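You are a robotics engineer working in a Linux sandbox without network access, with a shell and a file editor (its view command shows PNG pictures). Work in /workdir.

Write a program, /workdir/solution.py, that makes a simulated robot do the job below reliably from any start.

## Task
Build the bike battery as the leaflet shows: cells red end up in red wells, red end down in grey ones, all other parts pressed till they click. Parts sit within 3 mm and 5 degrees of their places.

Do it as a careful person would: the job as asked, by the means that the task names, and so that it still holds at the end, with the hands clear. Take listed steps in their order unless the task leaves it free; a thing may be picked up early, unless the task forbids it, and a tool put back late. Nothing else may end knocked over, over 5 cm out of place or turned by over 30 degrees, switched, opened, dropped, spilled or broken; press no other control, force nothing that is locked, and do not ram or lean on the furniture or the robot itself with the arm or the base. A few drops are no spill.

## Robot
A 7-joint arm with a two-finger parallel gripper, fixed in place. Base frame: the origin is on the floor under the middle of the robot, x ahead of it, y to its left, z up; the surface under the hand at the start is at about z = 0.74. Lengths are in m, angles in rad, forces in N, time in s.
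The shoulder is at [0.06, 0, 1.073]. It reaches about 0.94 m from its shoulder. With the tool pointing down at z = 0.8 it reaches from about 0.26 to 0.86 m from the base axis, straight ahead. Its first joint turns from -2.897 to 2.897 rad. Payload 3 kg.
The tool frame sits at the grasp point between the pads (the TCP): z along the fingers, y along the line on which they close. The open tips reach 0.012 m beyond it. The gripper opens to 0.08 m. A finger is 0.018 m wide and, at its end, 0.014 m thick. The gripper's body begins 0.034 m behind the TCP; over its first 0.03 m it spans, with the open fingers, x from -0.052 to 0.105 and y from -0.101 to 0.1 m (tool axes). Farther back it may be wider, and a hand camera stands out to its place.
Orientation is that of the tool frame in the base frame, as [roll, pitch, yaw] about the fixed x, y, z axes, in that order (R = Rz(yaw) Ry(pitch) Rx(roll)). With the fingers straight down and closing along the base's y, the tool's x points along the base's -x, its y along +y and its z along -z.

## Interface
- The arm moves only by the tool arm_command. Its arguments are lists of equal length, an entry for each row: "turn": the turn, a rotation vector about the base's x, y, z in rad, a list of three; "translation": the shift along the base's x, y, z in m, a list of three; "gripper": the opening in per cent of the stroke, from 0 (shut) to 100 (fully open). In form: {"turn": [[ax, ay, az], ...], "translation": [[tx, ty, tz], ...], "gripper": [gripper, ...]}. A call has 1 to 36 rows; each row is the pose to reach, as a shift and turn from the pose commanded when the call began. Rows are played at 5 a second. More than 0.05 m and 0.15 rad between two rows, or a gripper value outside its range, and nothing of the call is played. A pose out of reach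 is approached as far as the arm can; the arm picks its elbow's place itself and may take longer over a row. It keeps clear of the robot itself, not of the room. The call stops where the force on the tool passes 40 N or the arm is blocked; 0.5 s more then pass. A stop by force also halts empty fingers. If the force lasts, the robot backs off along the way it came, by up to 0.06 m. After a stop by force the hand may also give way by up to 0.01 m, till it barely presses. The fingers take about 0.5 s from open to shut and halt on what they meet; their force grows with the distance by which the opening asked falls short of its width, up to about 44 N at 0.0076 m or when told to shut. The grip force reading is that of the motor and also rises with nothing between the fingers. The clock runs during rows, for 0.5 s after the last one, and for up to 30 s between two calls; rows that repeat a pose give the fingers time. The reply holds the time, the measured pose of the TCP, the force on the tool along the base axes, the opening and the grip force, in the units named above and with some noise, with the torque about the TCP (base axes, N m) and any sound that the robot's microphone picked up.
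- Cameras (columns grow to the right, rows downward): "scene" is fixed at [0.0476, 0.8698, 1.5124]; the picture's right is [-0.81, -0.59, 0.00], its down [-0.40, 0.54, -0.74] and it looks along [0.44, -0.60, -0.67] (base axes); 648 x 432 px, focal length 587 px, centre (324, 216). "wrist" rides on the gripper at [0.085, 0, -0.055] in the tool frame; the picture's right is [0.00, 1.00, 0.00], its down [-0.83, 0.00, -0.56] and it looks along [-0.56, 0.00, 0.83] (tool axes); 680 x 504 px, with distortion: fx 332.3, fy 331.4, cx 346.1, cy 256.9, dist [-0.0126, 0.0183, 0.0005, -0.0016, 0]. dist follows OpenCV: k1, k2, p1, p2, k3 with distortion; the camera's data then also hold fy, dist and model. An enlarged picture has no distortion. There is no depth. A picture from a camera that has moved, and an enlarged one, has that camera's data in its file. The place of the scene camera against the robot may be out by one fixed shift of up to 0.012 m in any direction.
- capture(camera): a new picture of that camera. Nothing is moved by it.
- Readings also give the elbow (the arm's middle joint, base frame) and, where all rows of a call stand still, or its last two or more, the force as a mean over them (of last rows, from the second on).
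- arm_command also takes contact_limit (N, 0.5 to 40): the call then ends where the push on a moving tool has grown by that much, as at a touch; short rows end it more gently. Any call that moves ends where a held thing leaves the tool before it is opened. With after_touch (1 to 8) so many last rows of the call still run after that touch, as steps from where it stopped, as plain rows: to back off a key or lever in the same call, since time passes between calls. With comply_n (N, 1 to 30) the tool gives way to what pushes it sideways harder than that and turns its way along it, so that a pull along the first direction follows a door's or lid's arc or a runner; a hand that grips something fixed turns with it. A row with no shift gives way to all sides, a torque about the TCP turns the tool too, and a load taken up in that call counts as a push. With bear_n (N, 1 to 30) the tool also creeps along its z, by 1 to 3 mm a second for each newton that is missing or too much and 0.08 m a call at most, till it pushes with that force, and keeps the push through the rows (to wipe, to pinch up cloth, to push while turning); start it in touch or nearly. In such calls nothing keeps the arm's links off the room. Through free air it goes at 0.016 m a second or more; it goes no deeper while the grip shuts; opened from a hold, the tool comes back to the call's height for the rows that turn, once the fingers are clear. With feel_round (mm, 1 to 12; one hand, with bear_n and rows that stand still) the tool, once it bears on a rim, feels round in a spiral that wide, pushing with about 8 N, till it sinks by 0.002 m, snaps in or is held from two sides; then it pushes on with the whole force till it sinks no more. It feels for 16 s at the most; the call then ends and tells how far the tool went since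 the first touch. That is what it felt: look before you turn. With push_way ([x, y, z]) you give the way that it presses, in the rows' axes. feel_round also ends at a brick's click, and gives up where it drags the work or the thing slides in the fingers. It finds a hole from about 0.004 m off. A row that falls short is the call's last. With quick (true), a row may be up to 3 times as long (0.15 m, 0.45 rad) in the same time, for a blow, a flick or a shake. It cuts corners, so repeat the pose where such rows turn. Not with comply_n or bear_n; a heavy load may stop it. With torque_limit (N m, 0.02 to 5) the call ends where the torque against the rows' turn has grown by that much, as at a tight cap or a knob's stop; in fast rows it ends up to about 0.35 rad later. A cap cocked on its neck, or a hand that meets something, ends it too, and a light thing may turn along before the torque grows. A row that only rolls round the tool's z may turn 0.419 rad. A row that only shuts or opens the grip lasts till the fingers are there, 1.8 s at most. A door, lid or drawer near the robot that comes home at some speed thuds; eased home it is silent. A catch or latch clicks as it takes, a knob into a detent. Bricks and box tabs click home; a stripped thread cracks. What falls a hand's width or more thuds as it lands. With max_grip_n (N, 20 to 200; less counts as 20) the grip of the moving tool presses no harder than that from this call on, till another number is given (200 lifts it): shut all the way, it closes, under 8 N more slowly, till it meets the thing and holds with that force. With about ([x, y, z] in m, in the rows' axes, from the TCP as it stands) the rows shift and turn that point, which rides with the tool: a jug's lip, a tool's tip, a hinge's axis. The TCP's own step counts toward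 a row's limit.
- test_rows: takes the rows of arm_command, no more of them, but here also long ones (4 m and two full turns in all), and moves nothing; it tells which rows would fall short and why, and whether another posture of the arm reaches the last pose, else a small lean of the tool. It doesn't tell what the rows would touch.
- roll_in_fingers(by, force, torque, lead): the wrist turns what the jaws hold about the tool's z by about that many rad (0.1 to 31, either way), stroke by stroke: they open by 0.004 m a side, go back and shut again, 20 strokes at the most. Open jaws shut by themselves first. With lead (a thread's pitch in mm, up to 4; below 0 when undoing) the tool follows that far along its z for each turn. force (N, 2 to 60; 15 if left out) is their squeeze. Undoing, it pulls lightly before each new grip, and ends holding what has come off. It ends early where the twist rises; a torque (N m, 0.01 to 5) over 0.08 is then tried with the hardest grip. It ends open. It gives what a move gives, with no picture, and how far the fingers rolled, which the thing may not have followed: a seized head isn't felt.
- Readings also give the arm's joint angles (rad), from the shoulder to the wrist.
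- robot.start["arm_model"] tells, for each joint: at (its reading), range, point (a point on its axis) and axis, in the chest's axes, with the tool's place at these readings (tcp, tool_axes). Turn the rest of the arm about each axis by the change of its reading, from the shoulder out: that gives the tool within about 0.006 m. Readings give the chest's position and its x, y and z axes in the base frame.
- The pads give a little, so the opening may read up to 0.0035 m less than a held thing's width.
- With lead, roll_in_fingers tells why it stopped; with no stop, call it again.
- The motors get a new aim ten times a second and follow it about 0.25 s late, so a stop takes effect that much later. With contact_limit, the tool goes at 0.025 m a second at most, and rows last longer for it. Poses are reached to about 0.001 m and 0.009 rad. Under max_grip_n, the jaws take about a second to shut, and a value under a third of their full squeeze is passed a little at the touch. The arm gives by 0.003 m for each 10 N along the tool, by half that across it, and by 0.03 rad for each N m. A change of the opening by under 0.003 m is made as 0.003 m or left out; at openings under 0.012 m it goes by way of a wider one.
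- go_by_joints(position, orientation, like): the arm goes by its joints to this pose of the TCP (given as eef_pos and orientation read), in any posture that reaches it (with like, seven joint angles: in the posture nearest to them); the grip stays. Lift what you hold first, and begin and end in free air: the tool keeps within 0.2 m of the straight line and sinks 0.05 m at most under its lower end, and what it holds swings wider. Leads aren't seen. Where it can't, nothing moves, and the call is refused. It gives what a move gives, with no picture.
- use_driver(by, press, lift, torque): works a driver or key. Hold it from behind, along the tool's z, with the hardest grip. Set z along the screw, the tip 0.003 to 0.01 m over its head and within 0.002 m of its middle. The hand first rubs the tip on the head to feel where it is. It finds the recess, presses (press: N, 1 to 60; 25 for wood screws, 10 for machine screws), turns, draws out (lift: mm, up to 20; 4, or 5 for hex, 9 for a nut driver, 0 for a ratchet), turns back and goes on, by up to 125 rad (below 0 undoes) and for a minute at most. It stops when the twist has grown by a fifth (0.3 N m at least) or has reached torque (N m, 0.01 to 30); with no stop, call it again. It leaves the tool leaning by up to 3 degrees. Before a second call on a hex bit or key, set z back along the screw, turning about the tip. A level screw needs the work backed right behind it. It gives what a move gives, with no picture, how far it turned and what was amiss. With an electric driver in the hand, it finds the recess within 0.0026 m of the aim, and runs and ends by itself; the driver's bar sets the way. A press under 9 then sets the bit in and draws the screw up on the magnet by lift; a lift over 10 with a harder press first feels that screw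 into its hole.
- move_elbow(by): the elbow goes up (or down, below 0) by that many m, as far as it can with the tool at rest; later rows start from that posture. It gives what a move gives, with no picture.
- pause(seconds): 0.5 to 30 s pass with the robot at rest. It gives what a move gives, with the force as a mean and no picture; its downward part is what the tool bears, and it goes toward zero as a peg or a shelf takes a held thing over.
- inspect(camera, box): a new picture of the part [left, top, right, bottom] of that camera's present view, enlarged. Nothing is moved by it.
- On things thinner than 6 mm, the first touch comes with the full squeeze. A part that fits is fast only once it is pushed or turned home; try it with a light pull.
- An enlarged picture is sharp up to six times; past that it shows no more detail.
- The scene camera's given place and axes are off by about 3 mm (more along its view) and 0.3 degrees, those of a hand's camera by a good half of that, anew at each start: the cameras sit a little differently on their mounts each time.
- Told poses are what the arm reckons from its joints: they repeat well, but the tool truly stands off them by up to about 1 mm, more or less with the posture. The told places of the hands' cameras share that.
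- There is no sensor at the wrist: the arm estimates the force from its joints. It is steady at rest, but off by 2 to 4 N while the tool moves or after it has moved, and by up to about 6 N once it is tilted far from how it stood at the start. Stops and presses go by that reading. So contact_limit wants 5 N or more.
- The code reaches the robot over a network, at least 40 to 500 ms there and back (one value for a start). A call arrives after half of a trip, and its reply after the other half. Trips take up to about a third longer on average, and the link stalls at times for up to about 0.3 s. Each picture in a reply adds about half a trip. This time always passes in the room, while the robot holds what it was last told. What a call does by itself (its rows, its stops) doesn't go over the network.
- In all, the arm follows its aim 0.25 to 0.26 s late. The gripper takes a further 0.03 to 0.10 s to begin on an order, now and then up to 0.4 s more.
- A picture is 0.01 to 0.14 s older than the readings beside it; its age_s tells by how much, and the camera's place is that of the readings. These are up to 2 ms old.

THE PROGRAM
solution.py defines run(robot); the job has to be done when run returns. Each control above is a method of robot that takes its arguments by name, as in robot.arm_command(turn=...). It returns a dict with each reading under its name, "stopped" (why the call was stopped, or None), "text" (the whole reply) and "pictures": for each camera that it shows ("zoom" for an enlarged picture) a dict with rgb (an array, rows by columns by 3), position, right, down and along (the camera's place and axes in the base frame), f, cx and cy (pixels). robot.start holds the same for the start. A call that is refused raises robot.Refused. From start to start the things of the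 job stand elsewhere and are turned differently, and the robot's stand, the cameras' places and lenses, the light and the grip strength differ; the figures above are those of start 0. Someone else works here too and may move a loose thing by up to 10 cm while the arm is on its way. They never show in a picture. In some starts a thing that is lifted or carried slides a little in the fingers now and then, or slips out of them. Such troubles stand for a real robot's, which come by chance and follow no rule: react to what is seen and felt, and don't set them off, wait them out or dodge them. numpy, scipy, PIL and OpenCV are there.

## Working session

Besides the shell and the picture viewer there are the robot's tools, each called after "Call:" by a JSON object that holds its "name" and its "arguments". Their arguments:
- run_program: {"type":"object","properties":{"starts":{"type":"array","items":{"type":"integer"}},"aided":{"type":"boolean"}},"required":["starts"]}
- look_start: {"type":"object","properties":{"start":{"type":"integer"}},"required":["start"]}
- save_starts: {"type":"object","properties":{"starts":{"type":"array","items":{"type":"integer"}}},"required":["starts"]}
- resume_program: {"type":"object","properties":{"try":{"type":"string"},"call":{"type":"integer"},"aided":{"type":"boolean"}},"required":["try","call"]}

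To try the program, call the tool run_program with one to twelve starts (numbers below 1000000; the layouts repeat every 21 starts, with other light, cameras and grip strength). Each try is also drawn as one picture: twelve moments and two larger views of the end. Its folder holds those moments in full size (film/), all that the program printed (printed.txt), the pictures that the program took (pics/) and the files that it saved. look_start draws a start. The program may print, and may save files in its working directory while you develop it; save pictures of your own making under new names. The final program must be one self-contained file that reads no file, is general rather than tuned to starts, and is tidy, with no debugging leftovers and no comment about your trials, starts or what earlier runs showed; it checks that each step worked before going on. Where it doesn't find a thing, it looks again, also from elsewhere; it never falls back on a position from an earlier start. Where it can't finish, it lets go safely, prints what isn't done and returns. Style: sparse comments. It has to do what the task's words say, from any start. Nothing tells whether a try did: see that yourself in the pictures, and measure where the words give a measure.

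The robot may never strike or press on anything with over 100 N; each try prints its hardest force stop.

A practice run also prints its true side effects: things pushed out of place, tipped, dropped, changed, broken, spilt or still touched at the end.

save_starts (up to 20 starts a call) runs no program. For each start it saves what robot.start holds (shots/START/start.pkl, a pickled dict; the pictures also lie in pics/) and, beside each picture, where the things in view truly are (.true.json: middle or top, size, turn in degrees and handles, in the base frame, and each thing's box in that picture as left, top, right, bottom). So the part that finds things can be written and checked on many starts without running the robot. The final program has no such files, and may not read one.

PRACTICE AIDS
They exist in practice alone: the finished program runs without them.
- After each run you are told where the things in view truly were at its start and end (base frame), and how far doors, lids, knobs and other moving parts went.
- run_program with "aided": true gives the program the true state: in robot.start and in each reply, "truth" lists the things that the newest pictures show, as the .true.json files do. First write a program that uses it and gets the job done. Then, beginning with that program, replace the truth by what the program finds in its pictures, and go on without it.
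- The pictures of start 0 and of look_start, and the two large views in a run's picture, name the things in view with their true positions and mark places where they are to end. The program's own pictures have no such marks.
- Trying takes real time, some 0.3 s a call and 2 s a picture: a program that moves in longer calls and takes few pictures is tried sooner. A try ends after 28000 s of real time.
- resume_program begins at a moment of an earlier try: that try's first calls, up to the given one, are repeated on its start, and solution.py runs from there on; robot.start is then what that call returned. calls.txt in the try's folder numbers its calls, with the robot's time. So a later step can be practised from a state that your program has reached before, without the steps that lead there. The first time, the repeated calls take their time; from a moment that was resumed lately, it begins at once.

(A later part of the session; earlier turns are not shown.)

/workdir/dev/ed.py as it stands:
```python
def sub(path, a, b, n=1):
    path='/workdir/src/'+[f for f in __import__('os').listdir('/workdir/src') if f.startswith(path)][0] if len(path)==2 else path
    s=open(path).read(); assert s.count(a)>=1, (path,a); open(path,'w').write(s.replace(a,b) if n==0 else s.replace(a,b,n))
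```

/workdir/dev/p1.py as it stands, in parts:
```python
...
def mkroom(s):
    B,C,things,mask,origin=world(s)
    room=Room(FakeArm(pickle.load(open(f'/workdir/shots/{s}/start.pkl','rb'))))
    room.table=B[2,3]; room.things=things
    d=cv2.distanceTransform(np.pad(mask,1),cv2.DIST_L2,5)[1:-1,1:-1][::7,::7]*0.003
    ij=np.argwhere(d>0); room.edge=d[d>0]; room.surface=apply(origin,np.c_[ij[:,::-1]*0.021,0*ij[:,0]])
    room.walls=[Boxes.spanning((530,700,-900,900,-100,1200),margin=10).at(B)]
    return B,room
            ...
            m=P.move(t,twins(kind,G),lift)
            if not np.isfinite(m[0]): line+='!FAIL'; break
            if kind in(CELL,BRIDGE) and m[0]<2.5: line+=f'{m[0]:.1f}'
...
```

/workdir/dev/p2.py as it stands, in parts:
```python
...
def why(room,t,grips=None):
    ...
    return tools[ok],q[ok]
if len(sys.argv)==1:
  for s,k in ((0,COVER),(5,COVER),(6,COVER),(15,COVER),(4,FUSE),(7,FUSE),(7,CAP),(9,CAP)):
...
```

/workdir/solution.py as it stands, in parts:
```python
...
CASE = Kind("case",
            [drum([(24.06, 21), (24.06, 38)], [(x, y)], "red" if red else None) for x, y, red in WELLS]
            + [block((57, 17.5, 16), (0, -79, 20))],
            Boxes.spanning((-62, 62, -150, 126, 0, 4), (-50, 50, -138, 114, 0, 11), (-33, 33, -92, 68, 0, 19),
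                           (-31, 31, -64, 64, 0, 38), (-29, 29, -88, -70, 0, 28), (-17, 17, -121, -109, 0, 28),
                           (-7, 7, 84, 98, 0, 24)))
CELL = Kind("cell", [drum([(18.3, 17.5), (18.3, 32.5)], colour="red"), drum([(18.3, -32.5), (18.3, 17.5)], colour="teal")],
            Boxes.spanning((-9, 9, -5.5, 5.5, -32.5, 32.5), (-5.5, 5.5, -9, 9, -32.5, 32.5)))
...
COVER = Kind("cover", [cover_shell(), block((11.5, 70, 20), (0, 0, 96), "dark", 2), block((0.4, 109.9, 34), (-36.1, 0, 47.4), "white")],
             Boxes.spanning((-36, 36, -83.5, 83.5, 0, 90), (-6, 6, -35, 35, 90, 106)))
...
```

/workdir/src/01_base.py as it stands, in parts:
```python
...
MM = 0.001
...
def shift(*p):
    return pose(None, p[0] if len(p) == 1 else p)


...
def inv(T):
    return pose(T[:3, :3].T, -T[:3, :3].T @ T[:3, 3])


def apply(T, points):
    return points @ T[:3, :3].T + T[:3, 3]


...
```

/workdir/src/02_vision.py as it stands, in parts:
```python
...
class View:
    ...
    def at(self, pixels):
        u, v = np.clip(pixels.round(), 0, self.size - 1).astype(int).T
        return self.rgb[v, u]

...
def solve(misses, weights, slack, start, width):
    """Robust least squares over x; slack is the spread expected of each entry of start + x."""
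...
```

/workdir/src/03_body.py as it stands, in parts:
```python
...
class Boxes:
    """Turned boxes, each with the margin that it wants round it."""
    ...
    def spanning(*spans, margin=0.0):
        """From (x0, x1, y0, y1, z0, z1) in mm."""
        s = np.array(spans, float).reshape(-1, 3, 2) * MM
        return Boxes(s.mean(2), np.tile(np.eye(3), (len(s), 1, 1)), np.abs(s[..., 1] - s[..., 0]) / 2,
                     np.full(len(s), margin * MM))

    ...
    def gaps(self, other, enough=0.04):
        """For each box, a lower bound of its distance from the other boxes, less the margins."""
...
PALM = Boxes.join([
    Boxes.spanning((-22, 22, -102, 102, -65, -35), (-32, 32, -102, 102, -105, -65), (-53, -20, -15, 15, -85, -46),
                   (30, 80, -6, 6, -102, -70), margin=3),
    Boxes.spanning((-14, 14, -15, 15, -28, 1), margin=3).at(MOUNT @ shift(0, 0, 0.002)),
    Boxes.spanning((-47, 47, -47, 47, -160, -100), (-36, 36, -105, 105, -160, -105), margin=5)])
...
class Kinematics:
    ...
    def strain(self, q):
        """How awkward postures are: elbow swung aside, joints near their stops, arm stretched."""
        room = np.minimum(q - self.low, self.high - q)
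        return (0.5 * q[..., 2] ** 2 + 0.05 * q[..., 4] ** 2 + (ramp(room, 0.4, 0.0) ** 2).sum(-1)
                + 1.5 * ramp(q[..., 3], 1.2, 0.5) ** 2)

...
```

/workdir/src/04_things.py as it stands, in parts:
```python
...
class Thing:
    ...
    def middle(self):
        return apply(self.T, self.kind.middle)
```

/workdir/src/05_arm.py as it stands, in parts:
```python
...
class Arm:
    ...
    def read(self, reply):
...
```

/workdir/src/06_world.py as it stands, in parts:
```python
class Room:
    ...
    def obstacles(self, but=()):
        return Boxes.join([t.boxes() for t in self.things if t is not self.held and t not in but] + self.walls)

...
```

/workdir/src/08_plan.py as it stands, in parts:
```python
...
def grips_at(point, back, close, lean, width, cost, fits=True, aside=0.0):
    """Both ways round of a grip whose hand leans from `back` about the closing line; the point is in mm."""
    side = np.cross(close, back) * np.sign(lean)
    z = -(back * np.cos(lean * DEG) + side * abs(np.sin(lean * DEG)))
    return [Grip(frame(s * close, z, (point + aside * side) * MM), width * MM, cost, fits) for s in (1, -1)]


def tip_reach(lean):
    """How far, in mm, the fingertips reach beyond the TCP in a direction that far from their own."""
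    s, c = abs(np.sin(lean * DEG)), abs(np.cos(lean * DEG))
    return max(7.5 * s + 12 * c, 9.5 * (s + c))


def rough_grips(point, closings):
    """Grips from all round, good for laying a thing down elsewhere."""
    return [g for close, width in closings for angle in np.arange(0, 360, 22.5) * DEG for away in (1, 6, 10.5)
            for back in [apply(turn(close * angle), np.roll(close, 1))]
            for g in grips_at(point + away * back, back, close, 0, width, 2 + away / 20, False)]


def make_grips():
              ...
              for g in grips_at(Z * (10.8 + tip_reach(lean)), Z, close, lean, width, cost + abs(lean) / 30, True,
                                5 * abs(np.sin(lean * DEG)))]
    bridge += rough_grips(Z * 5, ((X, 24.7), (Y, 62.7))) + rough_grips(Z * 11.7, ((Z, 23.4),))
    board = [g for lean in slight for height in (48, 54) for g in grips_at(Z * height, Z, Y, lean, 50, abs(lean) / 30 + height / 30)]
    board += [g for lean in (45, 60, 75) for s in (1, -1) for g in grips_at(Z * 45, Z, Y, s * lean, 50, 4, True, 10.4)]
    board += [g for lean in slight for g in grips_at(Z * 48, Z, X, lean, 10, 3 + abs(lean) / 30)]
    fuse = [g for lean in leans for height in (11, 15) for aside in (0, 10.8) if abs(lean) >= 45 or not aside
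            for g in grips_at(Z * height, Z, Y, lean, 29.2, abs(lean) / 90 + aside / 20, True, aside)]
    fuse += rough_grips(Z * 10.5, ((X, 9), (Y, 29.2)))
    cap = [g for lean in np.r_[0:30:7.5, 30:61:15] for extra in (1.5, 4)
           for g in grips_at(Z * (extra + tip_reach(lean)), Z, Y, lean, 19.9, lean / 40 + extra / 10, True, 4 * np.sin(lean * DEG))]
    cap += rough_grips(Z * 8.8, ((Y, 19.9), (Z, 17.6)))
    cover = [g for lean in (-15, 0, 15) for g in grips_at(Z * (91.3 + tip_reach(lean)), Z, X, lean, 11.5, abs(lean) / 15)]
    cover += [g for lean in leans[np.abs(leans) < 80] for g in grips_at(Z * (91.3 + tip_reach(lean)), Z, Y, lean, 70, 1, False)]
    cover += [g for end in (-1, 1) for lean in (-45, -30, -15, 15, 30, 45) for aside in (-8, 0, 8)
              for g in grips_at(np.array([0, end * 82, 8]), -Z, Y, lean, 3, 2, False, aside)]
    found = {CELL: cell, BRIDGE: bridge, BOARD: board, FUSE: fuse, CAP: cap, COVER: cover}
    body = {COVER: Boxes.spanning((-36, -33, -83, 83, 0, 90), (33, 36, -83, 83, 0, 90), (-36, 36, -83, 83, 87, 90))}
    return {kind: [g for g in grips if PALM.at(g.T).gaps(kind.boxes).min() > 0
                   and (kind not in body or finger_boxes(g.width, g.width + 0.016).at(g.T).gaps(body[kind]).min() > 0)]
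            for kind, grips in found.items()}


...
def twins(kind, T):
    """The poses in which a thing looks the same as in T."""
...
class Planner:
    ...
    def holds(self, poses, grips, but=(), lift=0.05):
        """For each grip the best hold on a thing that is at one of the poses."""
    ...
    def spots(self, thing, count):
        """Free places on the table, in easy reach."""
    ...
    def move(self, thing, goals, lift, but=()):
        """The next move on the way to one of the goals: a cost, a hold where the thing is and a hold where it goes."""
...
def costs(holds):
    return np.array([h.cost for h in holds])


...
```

View /workdir/v/a.png

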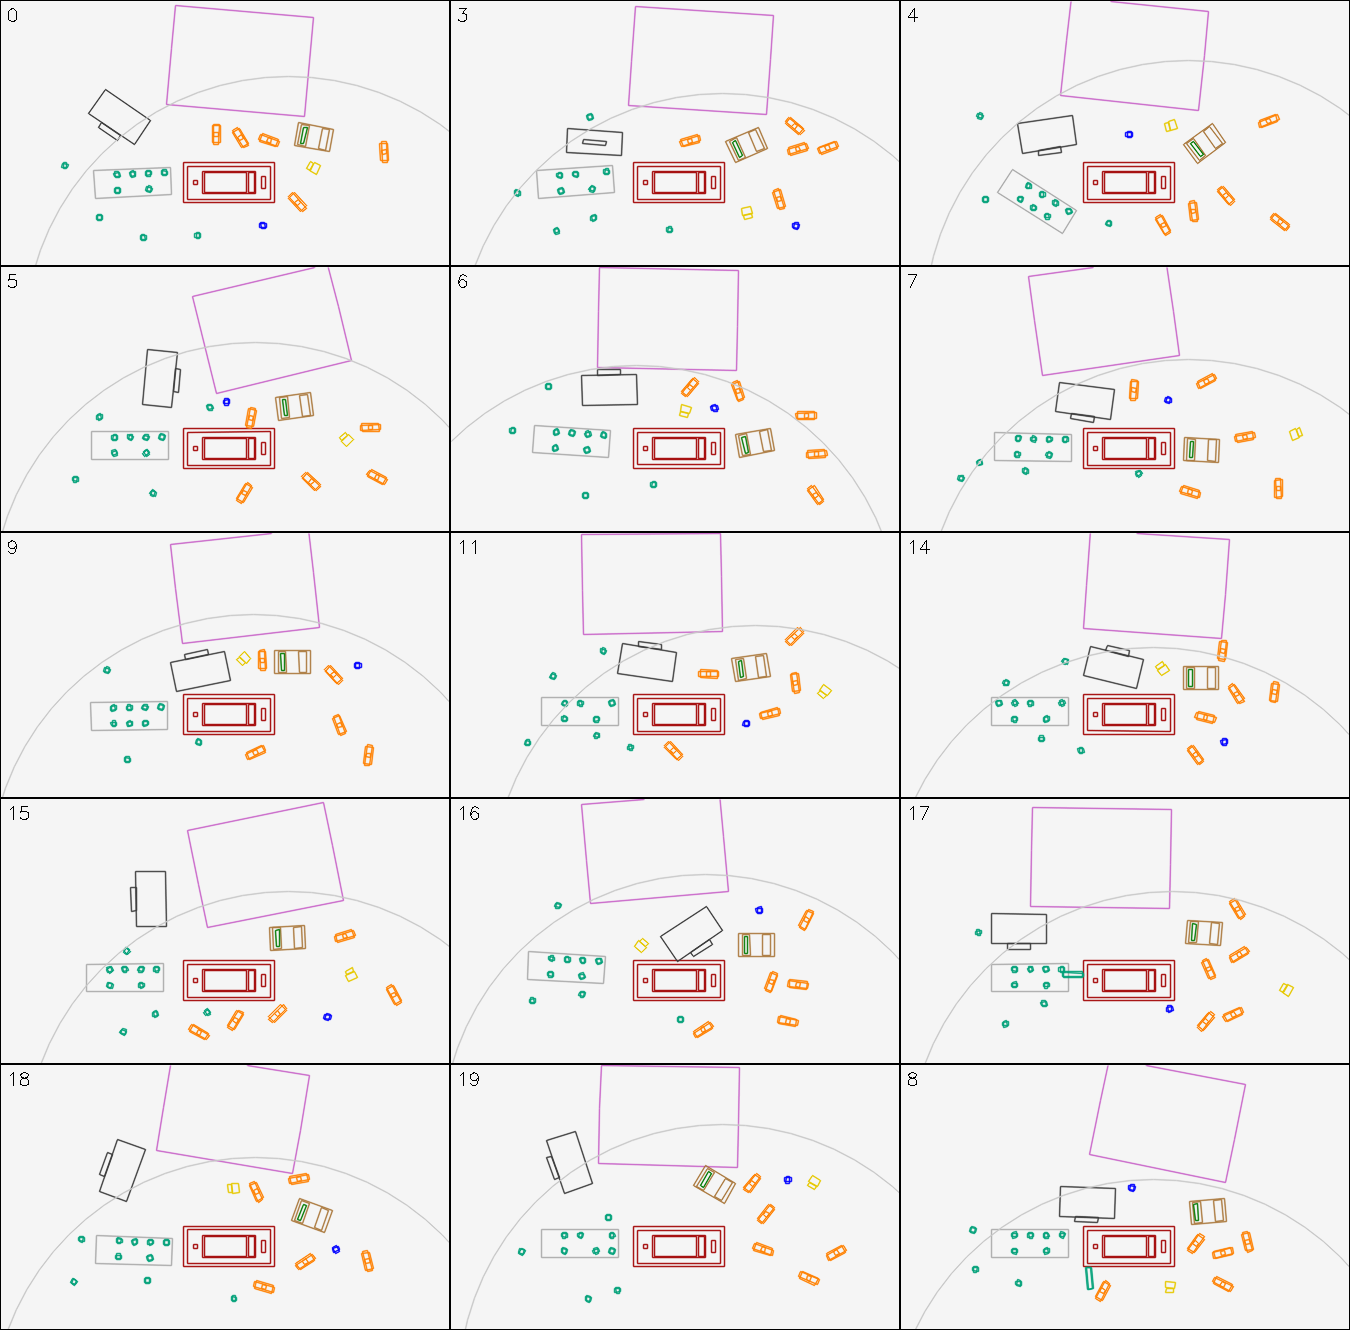

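```bash
cd /workdir && cat > dev/p3.py <<'EOF'
__name__='x'
exec(open('/workdir/dev/p1.py').read())
for s in map(int,sys.argv[1:]):
    B,room=mkroom(s); kin=room.kin
    t=[t for t in room.things if t.kind is COVER][0]
    room.things=[x for x in room.things if x.kind in (CASE,COVER)+FURNITURE]
    ob=room.obstacles([t]); print('start',s, 'handle r',np.linalg.norm((apply(t.T,Z*0.1)-kin.shoulder)[:2]).round(3))
    for name,mk in (('ends',lambda l:grips_at(Z*(91.3+tip_reach(l)),Z,Y,l,70,1)),('wall+',lambda l:grips_at(np.array([0,82,8]),-Z,Y,l,3,2)),('wall-',lambda l:grips_at(np.array([0,-82,8]),-Z,Y,l,3,2))):
        line=name
        for l in range(-90,91,15):
            for g in mk(l):
                T=t.T@g.T
                if T[2,2]>-0.1: continue
                q=kin.solve(T); gp=room.gaps(PALM,T,ob)[0]; own=PALM.at(g.T).gaps(COVER.boxes).min()
                line+=f' {abs(l)}{"u" if T[2,0]>0 else "d"}:'+('-' if q is None else f'{kin.strain(q):.1f}')+('' if gp>0 else f'P{gp/MM:.0f}')+('' if own>0 else f'O{own/MM:.0f}')
        print(line)
print(kin.upper,kin.fore,kin.hand,kin.low,kin.high)
EOF
export OMP_NUM_THREADS=1 OPENBLAS_NUM_THREADS=1; python dev/p3.py 0 5 6 11 14 15 16 19
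```

```text
start 0 handle r 0.834
ends 90d:-O-4 90d:-O-4 75u:- 75d:- 60u:- 60d:- 45u:- 45d:-P-4 30u:- 30d:-P-30 15u:-P-13 15d:-P-58
wall+ 15d:-P-60 15u:-P-60 30d:-P-38 30u:-P-38 45d:-P-33 45u:-P-7 60d:-P-22O-3 60u:-O-3 75d:-P-2O-5 75u:-O-5 90d:0.3O-4 90u:0.3O-4
wall- 15d:-P-58 15u:-P-6 30d:-P-30 30u:- 45d:-P-4 45u:- 60d:-O-3 60u:-O-3 75d:-O-5 75u:-O-5 90d:-O-4 90u:-O-4
start 5 handle r 0.726
ends 90d:0.1O-4 90d:0.0O-4 75u:0.0P-16 75d:0.0P-16 60u:0.0P-50 60d:0.0P-50 45u:0.1P-64 45d:0.1P-64 30u:0.1P-73 30d:0.1P-73 15u:0.1P-86 15d:0.1P-86
wall+ 15d:-P-58 15u:-P-6 30d:-P-30 30u:- 45d:-P-4 45u:- 60d:-O-3 60u:-O-3 75d:-O-5 75u:-O-5 90d:-O-4 90u:-O-4
wall- 15d:-P-58 15u:-P-6 30d:-P-30 30u:- 45d:-P-4 45u:- 60d:1.5O-3 60u:0.1O-3 75d:0.8O-5 75u:0.0O-5 90d:0.3O-4 90u:0.0O-4
start 6 handle r 0.785
ends 90d:0.3O-4 90d:0.3P-27O-4 75u:-P-3 75d:-P-54 60u:-P-20 60d:-P-54 45u:-P-59 45d:-P-59 30u:-P-89 30d:-P-89 15u:-P-110 15d:-P-110
wall+ 15d:0.9P-58 15u:0.9P-23 30d:0.9P-30 30u:0.8P-8 45d:0.4P-28 45u:0.3 60d:0.0P-1O-3 60u:0.0O-3 75d:0.0O-5 75u:0.0O-5 90d:0.0O-4 90u:0.0O-4
wall- 15d:-P-58 15u:-P-14 30d:-P-30 30u:- 45d:0.4P-15 45u:0.4 60d:0.0O-3 60u:0.0O-3 75d:0.0O-5 75u:0.0O-5 90d:0.0O-4 90u:0.0O-4
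start 11 handle r 0.807
ends 90d:-O-4 90d:-P-7O-4 75u:- 75d:-P-35 60u:-P-3 60d:-P-57 45u:-P-42 45d:-P-70 30u:-P-75 30d:-P-75 15u:-P-100 15d:-P-100
wall+ 15d:-P-58 15u:0.2P-19 30d:0.6P-30 30u:0.2P-6 45d:0.2P-28 45u:0.1 60d:0.0P-1O-3 60u:0.0O-3 75d:0.0O-5 75u:0.0O-5 90d:0.2O-4 90u:0.2O-4
wall- 15d:0.3P-58 15u:0.3P-27 30d:0.4P-39 30u:0.2P-20 45d:0.2P-37 45u:0.2P-4 60d:0.1P-15O-3 60u:0.1O-3 75d:0.0O-5 75u:0.0O-5 90d:0.0O-4 90u:0.0O-4
start 14 handle r 0.799
ends 90d:1.1O-4 90d:1.1O-4 75u:- 75d:-P-17 60u:- 60d:-P-38 45u:-P-24 45d:-P-51 30u:-P-56 30d:-P-56 15u:-P-81 15d:-P-81
wall+ 15d:0.4P-58 15u:0.3P-18 30d:0.5P-30 30u:0.2P-0 45d:0.2P-4 45u:0.1 60d:0.0O-3 60u:0.0O-3 75d:0.0O-5 75u:0.0O-5 90d:0.0O-4 90u:0.0O-4
wall- 15d:0.5P-58 15u:0.5P-42 30d:0.5P-39 30u:0.4P-28 45d:0.4P-33 45u:0.2P-10 60d:0.0P-15O-3 60u:0.0O-3 75d:0.0O-5 75u:0.0O-5 90d:0.0O-4 90u:0.0O-4
start 15 handle r 0.908
ends 90d:-O-4 90d:-O-4 75u:- 75d:- 60u:- 60d:- 45u:- 45d:-P-4 30u:- 30d:-P-30 15u:-P-6 15d:-P-58
wall+ 15d:0.2P-62 15u:0.2P-62 30d:0.1P-55 30u:0.1P-55 45d:0.1P-37 45u:0.1P-37 60d:0.0P-10O-3 60u:0.0P-10O-3 75d:0.1O-5 75u:0.1O-5 90d:0.5O-4 90u:1.0O-4
wall- 15d:-P-84 15u:-P-84 30d:-P-80 30u:-P-80 45d:-P-65 45u:-P-65 60d:-P-41O-3 60u:-P-40O-3 75d:-P-36O-5 75u:-P-6O-5 90d:-P-23O-4 90u:-O-4
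start 16 handle r 0.576
ends 90d:0.2O-4 90d:0.0O-4 75u:0.1 75d:0.0 60u:0.1 60d:0.1 45u:0.2 45d:0.2P-15 30u:0.3P-8 30d:0.3P-30 15u:0.3P-19 15d:0.3P-58
wall+ 15d:-P-99 15u:-P-99 30d:-P-74 30u:-P-74 45d:-P-47 45u:-P-42 60d:1.1P-34O-3 60u:0.6P-6O-3 75d:0.3P-15O-5 75u:0.0O-5 90d:0.3O-4 90u:0.0O-4
wall- 15d:-P-58 15u:-P-29 30d:-P-30 30u:-P-4 45d:0.3P-4 45u:0.2 60d:0.0O-3 60u:0.0O-3 75d:0.0O-5 75u:0.0O-5 90d:0.1O-4 90u:0.0O-4
start 19 handle r 0.843
ends 90d:-O-4 90d:-O-4 75u:- 75d:- 60u:- 60d:- 45u:- 45d:-P-4 30u:- 30d:-P-30 15u:-P-6 15d:-P-58
wall+ 15d:0.1P-58 15u:0.1P-50 30d:0.1P-30 30u:0.1P-29 45d:0.0P-11 45u:0.0P-11 60d:0.0O-3 60u:0.0O-3 75d:0.0O-5 75u:0.0O-5 90d:0.0O-4 90u:0.0O-4
wall- 15d:-P-112 15u:-P-112 30d:-P-99 30u:-P-99 45d:-P-82 45u:-P-82 60d:-P-56O-3 60u:-P-51O-3 75d:-P-51O-5 75u:-P-13O-5 90d:-P-38O-4 90u:-O-4
[ 0.08 -0.    0.32] [-0.08  0.    0.38] [-0.09  0.    0.21] [-2.86 -1.73 -2.86  0.1  -2.86 -0.58 -3.65] [2.86 1.73 2.86 3.04 2.86 3.12 2.08]
```

```bash
cd /workdir && python - <<'EOF'
exec(open('/workdir/dev/ed.py').read())
sub('08','for away in (1, 6, 10.5)','for away in (1, 6, 9.5, 12)')
sub('08','''    fuse += rough_grips(Z * 10.5, ((X, 9), (Y, 29.2)))''','''    fuse += rough_grips(Z * 10.5, ((X, 9), (Y, 29.2))) + rough_grips(Z * 4.25, ((Z, 33.5),))''')
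sub('08','''    cover += [g for lean in leans[np.abs(leans) < 80] for g in grips_at(Z * (91.3 + tip_reach(lean)), Z, Y, lean, 70, 1, False)]
''','''    cover += [g for lean in leans for aside in (0, 4, 7)
              for g in grips_at(Z * (91.3 + tip_reach(lean)), Z, Y, lean, 70, 1 + aside / 10, False, aside)]
''')
sub('08','''for lean in (-45, -30, -15, 15, 30, 45) for aside in (-8, 0, 8)
              for g in grips_at(np.array([0, end * 82, 8]), -Z, Y, lean, 3, 2, False, aside)]''','''for lean in (-55, -45, -30, 30, 45, 55) for aside in (-8, 0, 8)
              for g in grips_at(np.array([0, end * 82, 4]), -Z, Y, lean, 3, 2, False, aside)]''')
sub('dev/p1.py','''line+='!FAIL'; break''','''
                line+='!FAIL'+str(int(np.isfinite(costs(P.holds(twins(kind,t.T),GRIPS[kind],[t]))).sum()))
                line+='/'+str(int(np.isfinite(costs(P.holds(twins(kind,G),GRIPS[kind],[t],lift))).sum()))
                for b in room.things:
                    if b is not t and not b.placed and b.kind in GRIPS and np.linalg.norm(b.middle()-t.middle())<0.25+1*(b.kind is COVER):
                        room.things=[x for x in room.things if x is not b]; ok=np.isfinite(P.move(t,twins(kind,G),lift)[0]); room.things=room.things+[b]
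                        if ok: line+='<'+b.kind.name
                break''')
EOF
export OMP_NUM_THREADS=1 OPENBLAS_NUM_THREADS=1; (python dev/p1.py 0 3 4 5 6 7 8 9 > /tmp/a.txt 2>&1 &  python dev/p1.py 11 14 15 16 17 18 19 > /tmp/b.txt 2>&1; wait); cat /tmp/a.txt /tmp/b.txt | grep -v "^{" | sed 's/ 0\.[0-9]//g; s/ 1\.[0-9]//g; s/ b[01]\.[0-9]//g; s/o8//g; s/ard(2.2 w50 t0>t0)//'
```

```text
0:  use(2.5 w29 t45>t45) cap(1.0 w20 t23>t23) ver!FAIL0/53 16s
3: !FAIL0/31<cover  use(2.5 w29 t30>t60) cap(1.2 w20 t23>t23) ver(0.0 w12 t0>t0) 15s
4: !FAIL0/31<cover  use(7.9 w34 t0>t0)(2.4 w29 t45>t45) cap(1.0 w20 t23>t23) ver(4.5 w70 t30o5>t60o5)(0.0 w12 t0>t0) 22s
5: b!FAIL0/62<control board  use(2.5 w29 t45>t45) cap(1.3 w20 t23>t23) ver(9.9 w3 t35>t35)(4.4 w70 t45o5>t45o5)(0.0 w12 t0>t0) 19s
6:  use!FAIL20/32 cap(1.1 w20 t23>t23) ver!FAIL5/54 21s
7:  use!FAIL60/38 cap!FAIL40/0<cover ver(4.9 w70 t15o5>t75o5)(0.0 w12 t0>t0) 32s
8: (2.6 w18 t15>t75)  use(3.7 w29 t15>t75) cap!FAIL38/0<cover ver(5.0 w70 t15o5>t75o5)(0.0 w12 t0>t0) 33s
9:  use(3.9 w29 t15>t75) cap!FAIL40/0<cover ver(4.6 w70 t15o5>t75o5)(0.0 w12 t0>t0) 29s
11: !FAIL0/30<cell<cell 2.0 b(4.2 w14 t15>t15)0.0  use(2.8 w29 t30>t60) cap(1.1 w20 t23>t23) ver(10.0 w3 t35>t35)(4.4 w70 t45o5>t45o5)(0.0 w12 t0>t0) 28s
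14: b(4.2 w14 t15>t15)0.0  use(8.2 w34 t0>t0)(2.3 w29 t45>t45) cap(1.4 w20 t23>t23) ver!FAIL0/49 23s
15:  use(2.5 w29 t45>t45) cap(1.0 w20 t23>t23) ver!FAIL0/54 13s
16:  use(8.1 w34 t23>t23)(2.4 w29 t45>t45) cap(1.1 w20 t23>t23) ver(9.7 w3 t35>t35)(4.4 w70 t45o5>t45o5)(0.0 w12 t0>t0) 19s
17: 2.1 !FAIL0/31 b2.1  use(2.4 w29 t45>t45) cap(1.3 w20 t23>t23) ver(4.4 w70 t30o5>t60o5)(0.0 w12 t0>t0) 17s
18: b!FAIL0/62<control board  use(4.4 w29 t15>t75) cap(1.1 w20 t23>t23) ver(9.7 w3 t35>t35)(4.4 w70 t45o5>t45o5)(0.0 w12 t0>t0) 20s
19: ard(2.4 w50 t15>t15) use(3.1 w29 t15>t75) cap(1.1 w20 t23>t23) ver!FAIL0/61 14s
```

```bash
cd /workdir && cat > dev/p4.py <<'EOF'
__name__='x'
a=list(__import__('sys').argv); exec(open('/workdir/dev/p2.py').read().split('if len(sys.argv)')[0])
def built(s):
    B,room=mkroom(s)
    room.things=[x for x in room.things if x.kind in (CASE,COVER)+FURNITURE]
    room.walls.append(Boxes.spanning((-32,32,-65,65,0,80),(-7,7,-59,59,0,94),(-25,25,-84,-74,0,68),(-15,15,-120,-110,0,49)).at(B))
    return B,room,[t for t in room.things if t.kind is COVER][0]
for s in (6,14):
    B,room,t=built(s); P=Planner(room)
    tools,q=why(room,t)
    for T,qq in zip(tools,q):
        b=[room.kin.solve(M,qq) for M in (T@shift(0,0,-BACK),shift(0,0,0.05)@T)]
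        print(T[:3,2].round(1),[None if x is None else np.abs(x-qq).max().round(2) for x in b],[room.gaps(PALM,M,room.obstacles([t])).round(3) for M in (T@shift(0,0,-BACK),shift(0,0,0.05)@T)])
    print([apply(inv(B),p) for p in P.spots(t,2)], len(room.surface))
B,room=mkroom(17); ts=[t for t in room.things if t.kind is CELL]; t=max(ts,key=lambda t:np.linalg.norm(t.middle()-room.kin.shoulder))
why(room,t)
room.things=[x for x in room.things if x.kind is not COVER]; why(room,t)
room.things=[x for x in room.things if x.kind is not CELL]; tools,q=why(room,t); print(np.degrees(np.arccos(-tools[:,2,2])).round())
EOF
export OMP_NUM_THREADS=1 OPENBLAS_NUM_THREADS=1; python dev/p4.py | sed 's/np.int64//g; s/np.float64//g; s/array//g'
```

```text
cover [0.19 0.2  0.04] r 0.738 down,palm,table,finger,ik,arm [(70), (6), (6), (6), (5), (5)] holds 5
[ 0.4  0.4 -0.8] [(0.14), (0.13)] [([0.03]), ([0.03])]
[ 0.4  0.4 -0.8] [(0.14), (0.13)] [([0.03]), ([0.04])]
[ 0.5  0.5 -0.7] [(0.16), (0.13)] [([0.04]), ([0.04])]
[ 0.5  0.5 -0.7] [(0.16), (0.13)] [([0.04]), ([0.04])]
[ 0.4  0.4 -0.8] [(0.14), (0.12)] [([0.04]), ([0.04])]
[([0.28, 0.46, 0.  ]), ([-0.02, -0.49,  0.  ])] 2107
cover [0.15 0.03 0.04] r 0.756 down,palm,table,finger,ik,arm [(70), (6), (6), (6), (0), (0)] holds 0
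[([-0.1 , -0.34,  0.  ]), ([-0.04, -0.49,  0.  ])] 2422
cell [0.15 0.44 0.03] r 0.895 down,palm,table,finger,ik,arm [(1728), (413), (413), (355), (0), (0)] holds 0
cell [0.15 0.44 0.03] r 0.895 down,palm,table,finger,ik,arm [(1728), (684), (684), (684), (34), (0)] holds 0
cell [0.15 0.44 0.03] r 0.895 down,palm,table,finger,ik,arm [(1728), (716), (716), (716), (54), (29)] holds 17
[45. 45. 45. 45. 45. 45. 45. 45. 45. 45. 45. 45. 45. 45. 45. 60. 60. 60. 45. 45. 60. 60. 60. 60. 60. 75. 75. 75. 75.]
```

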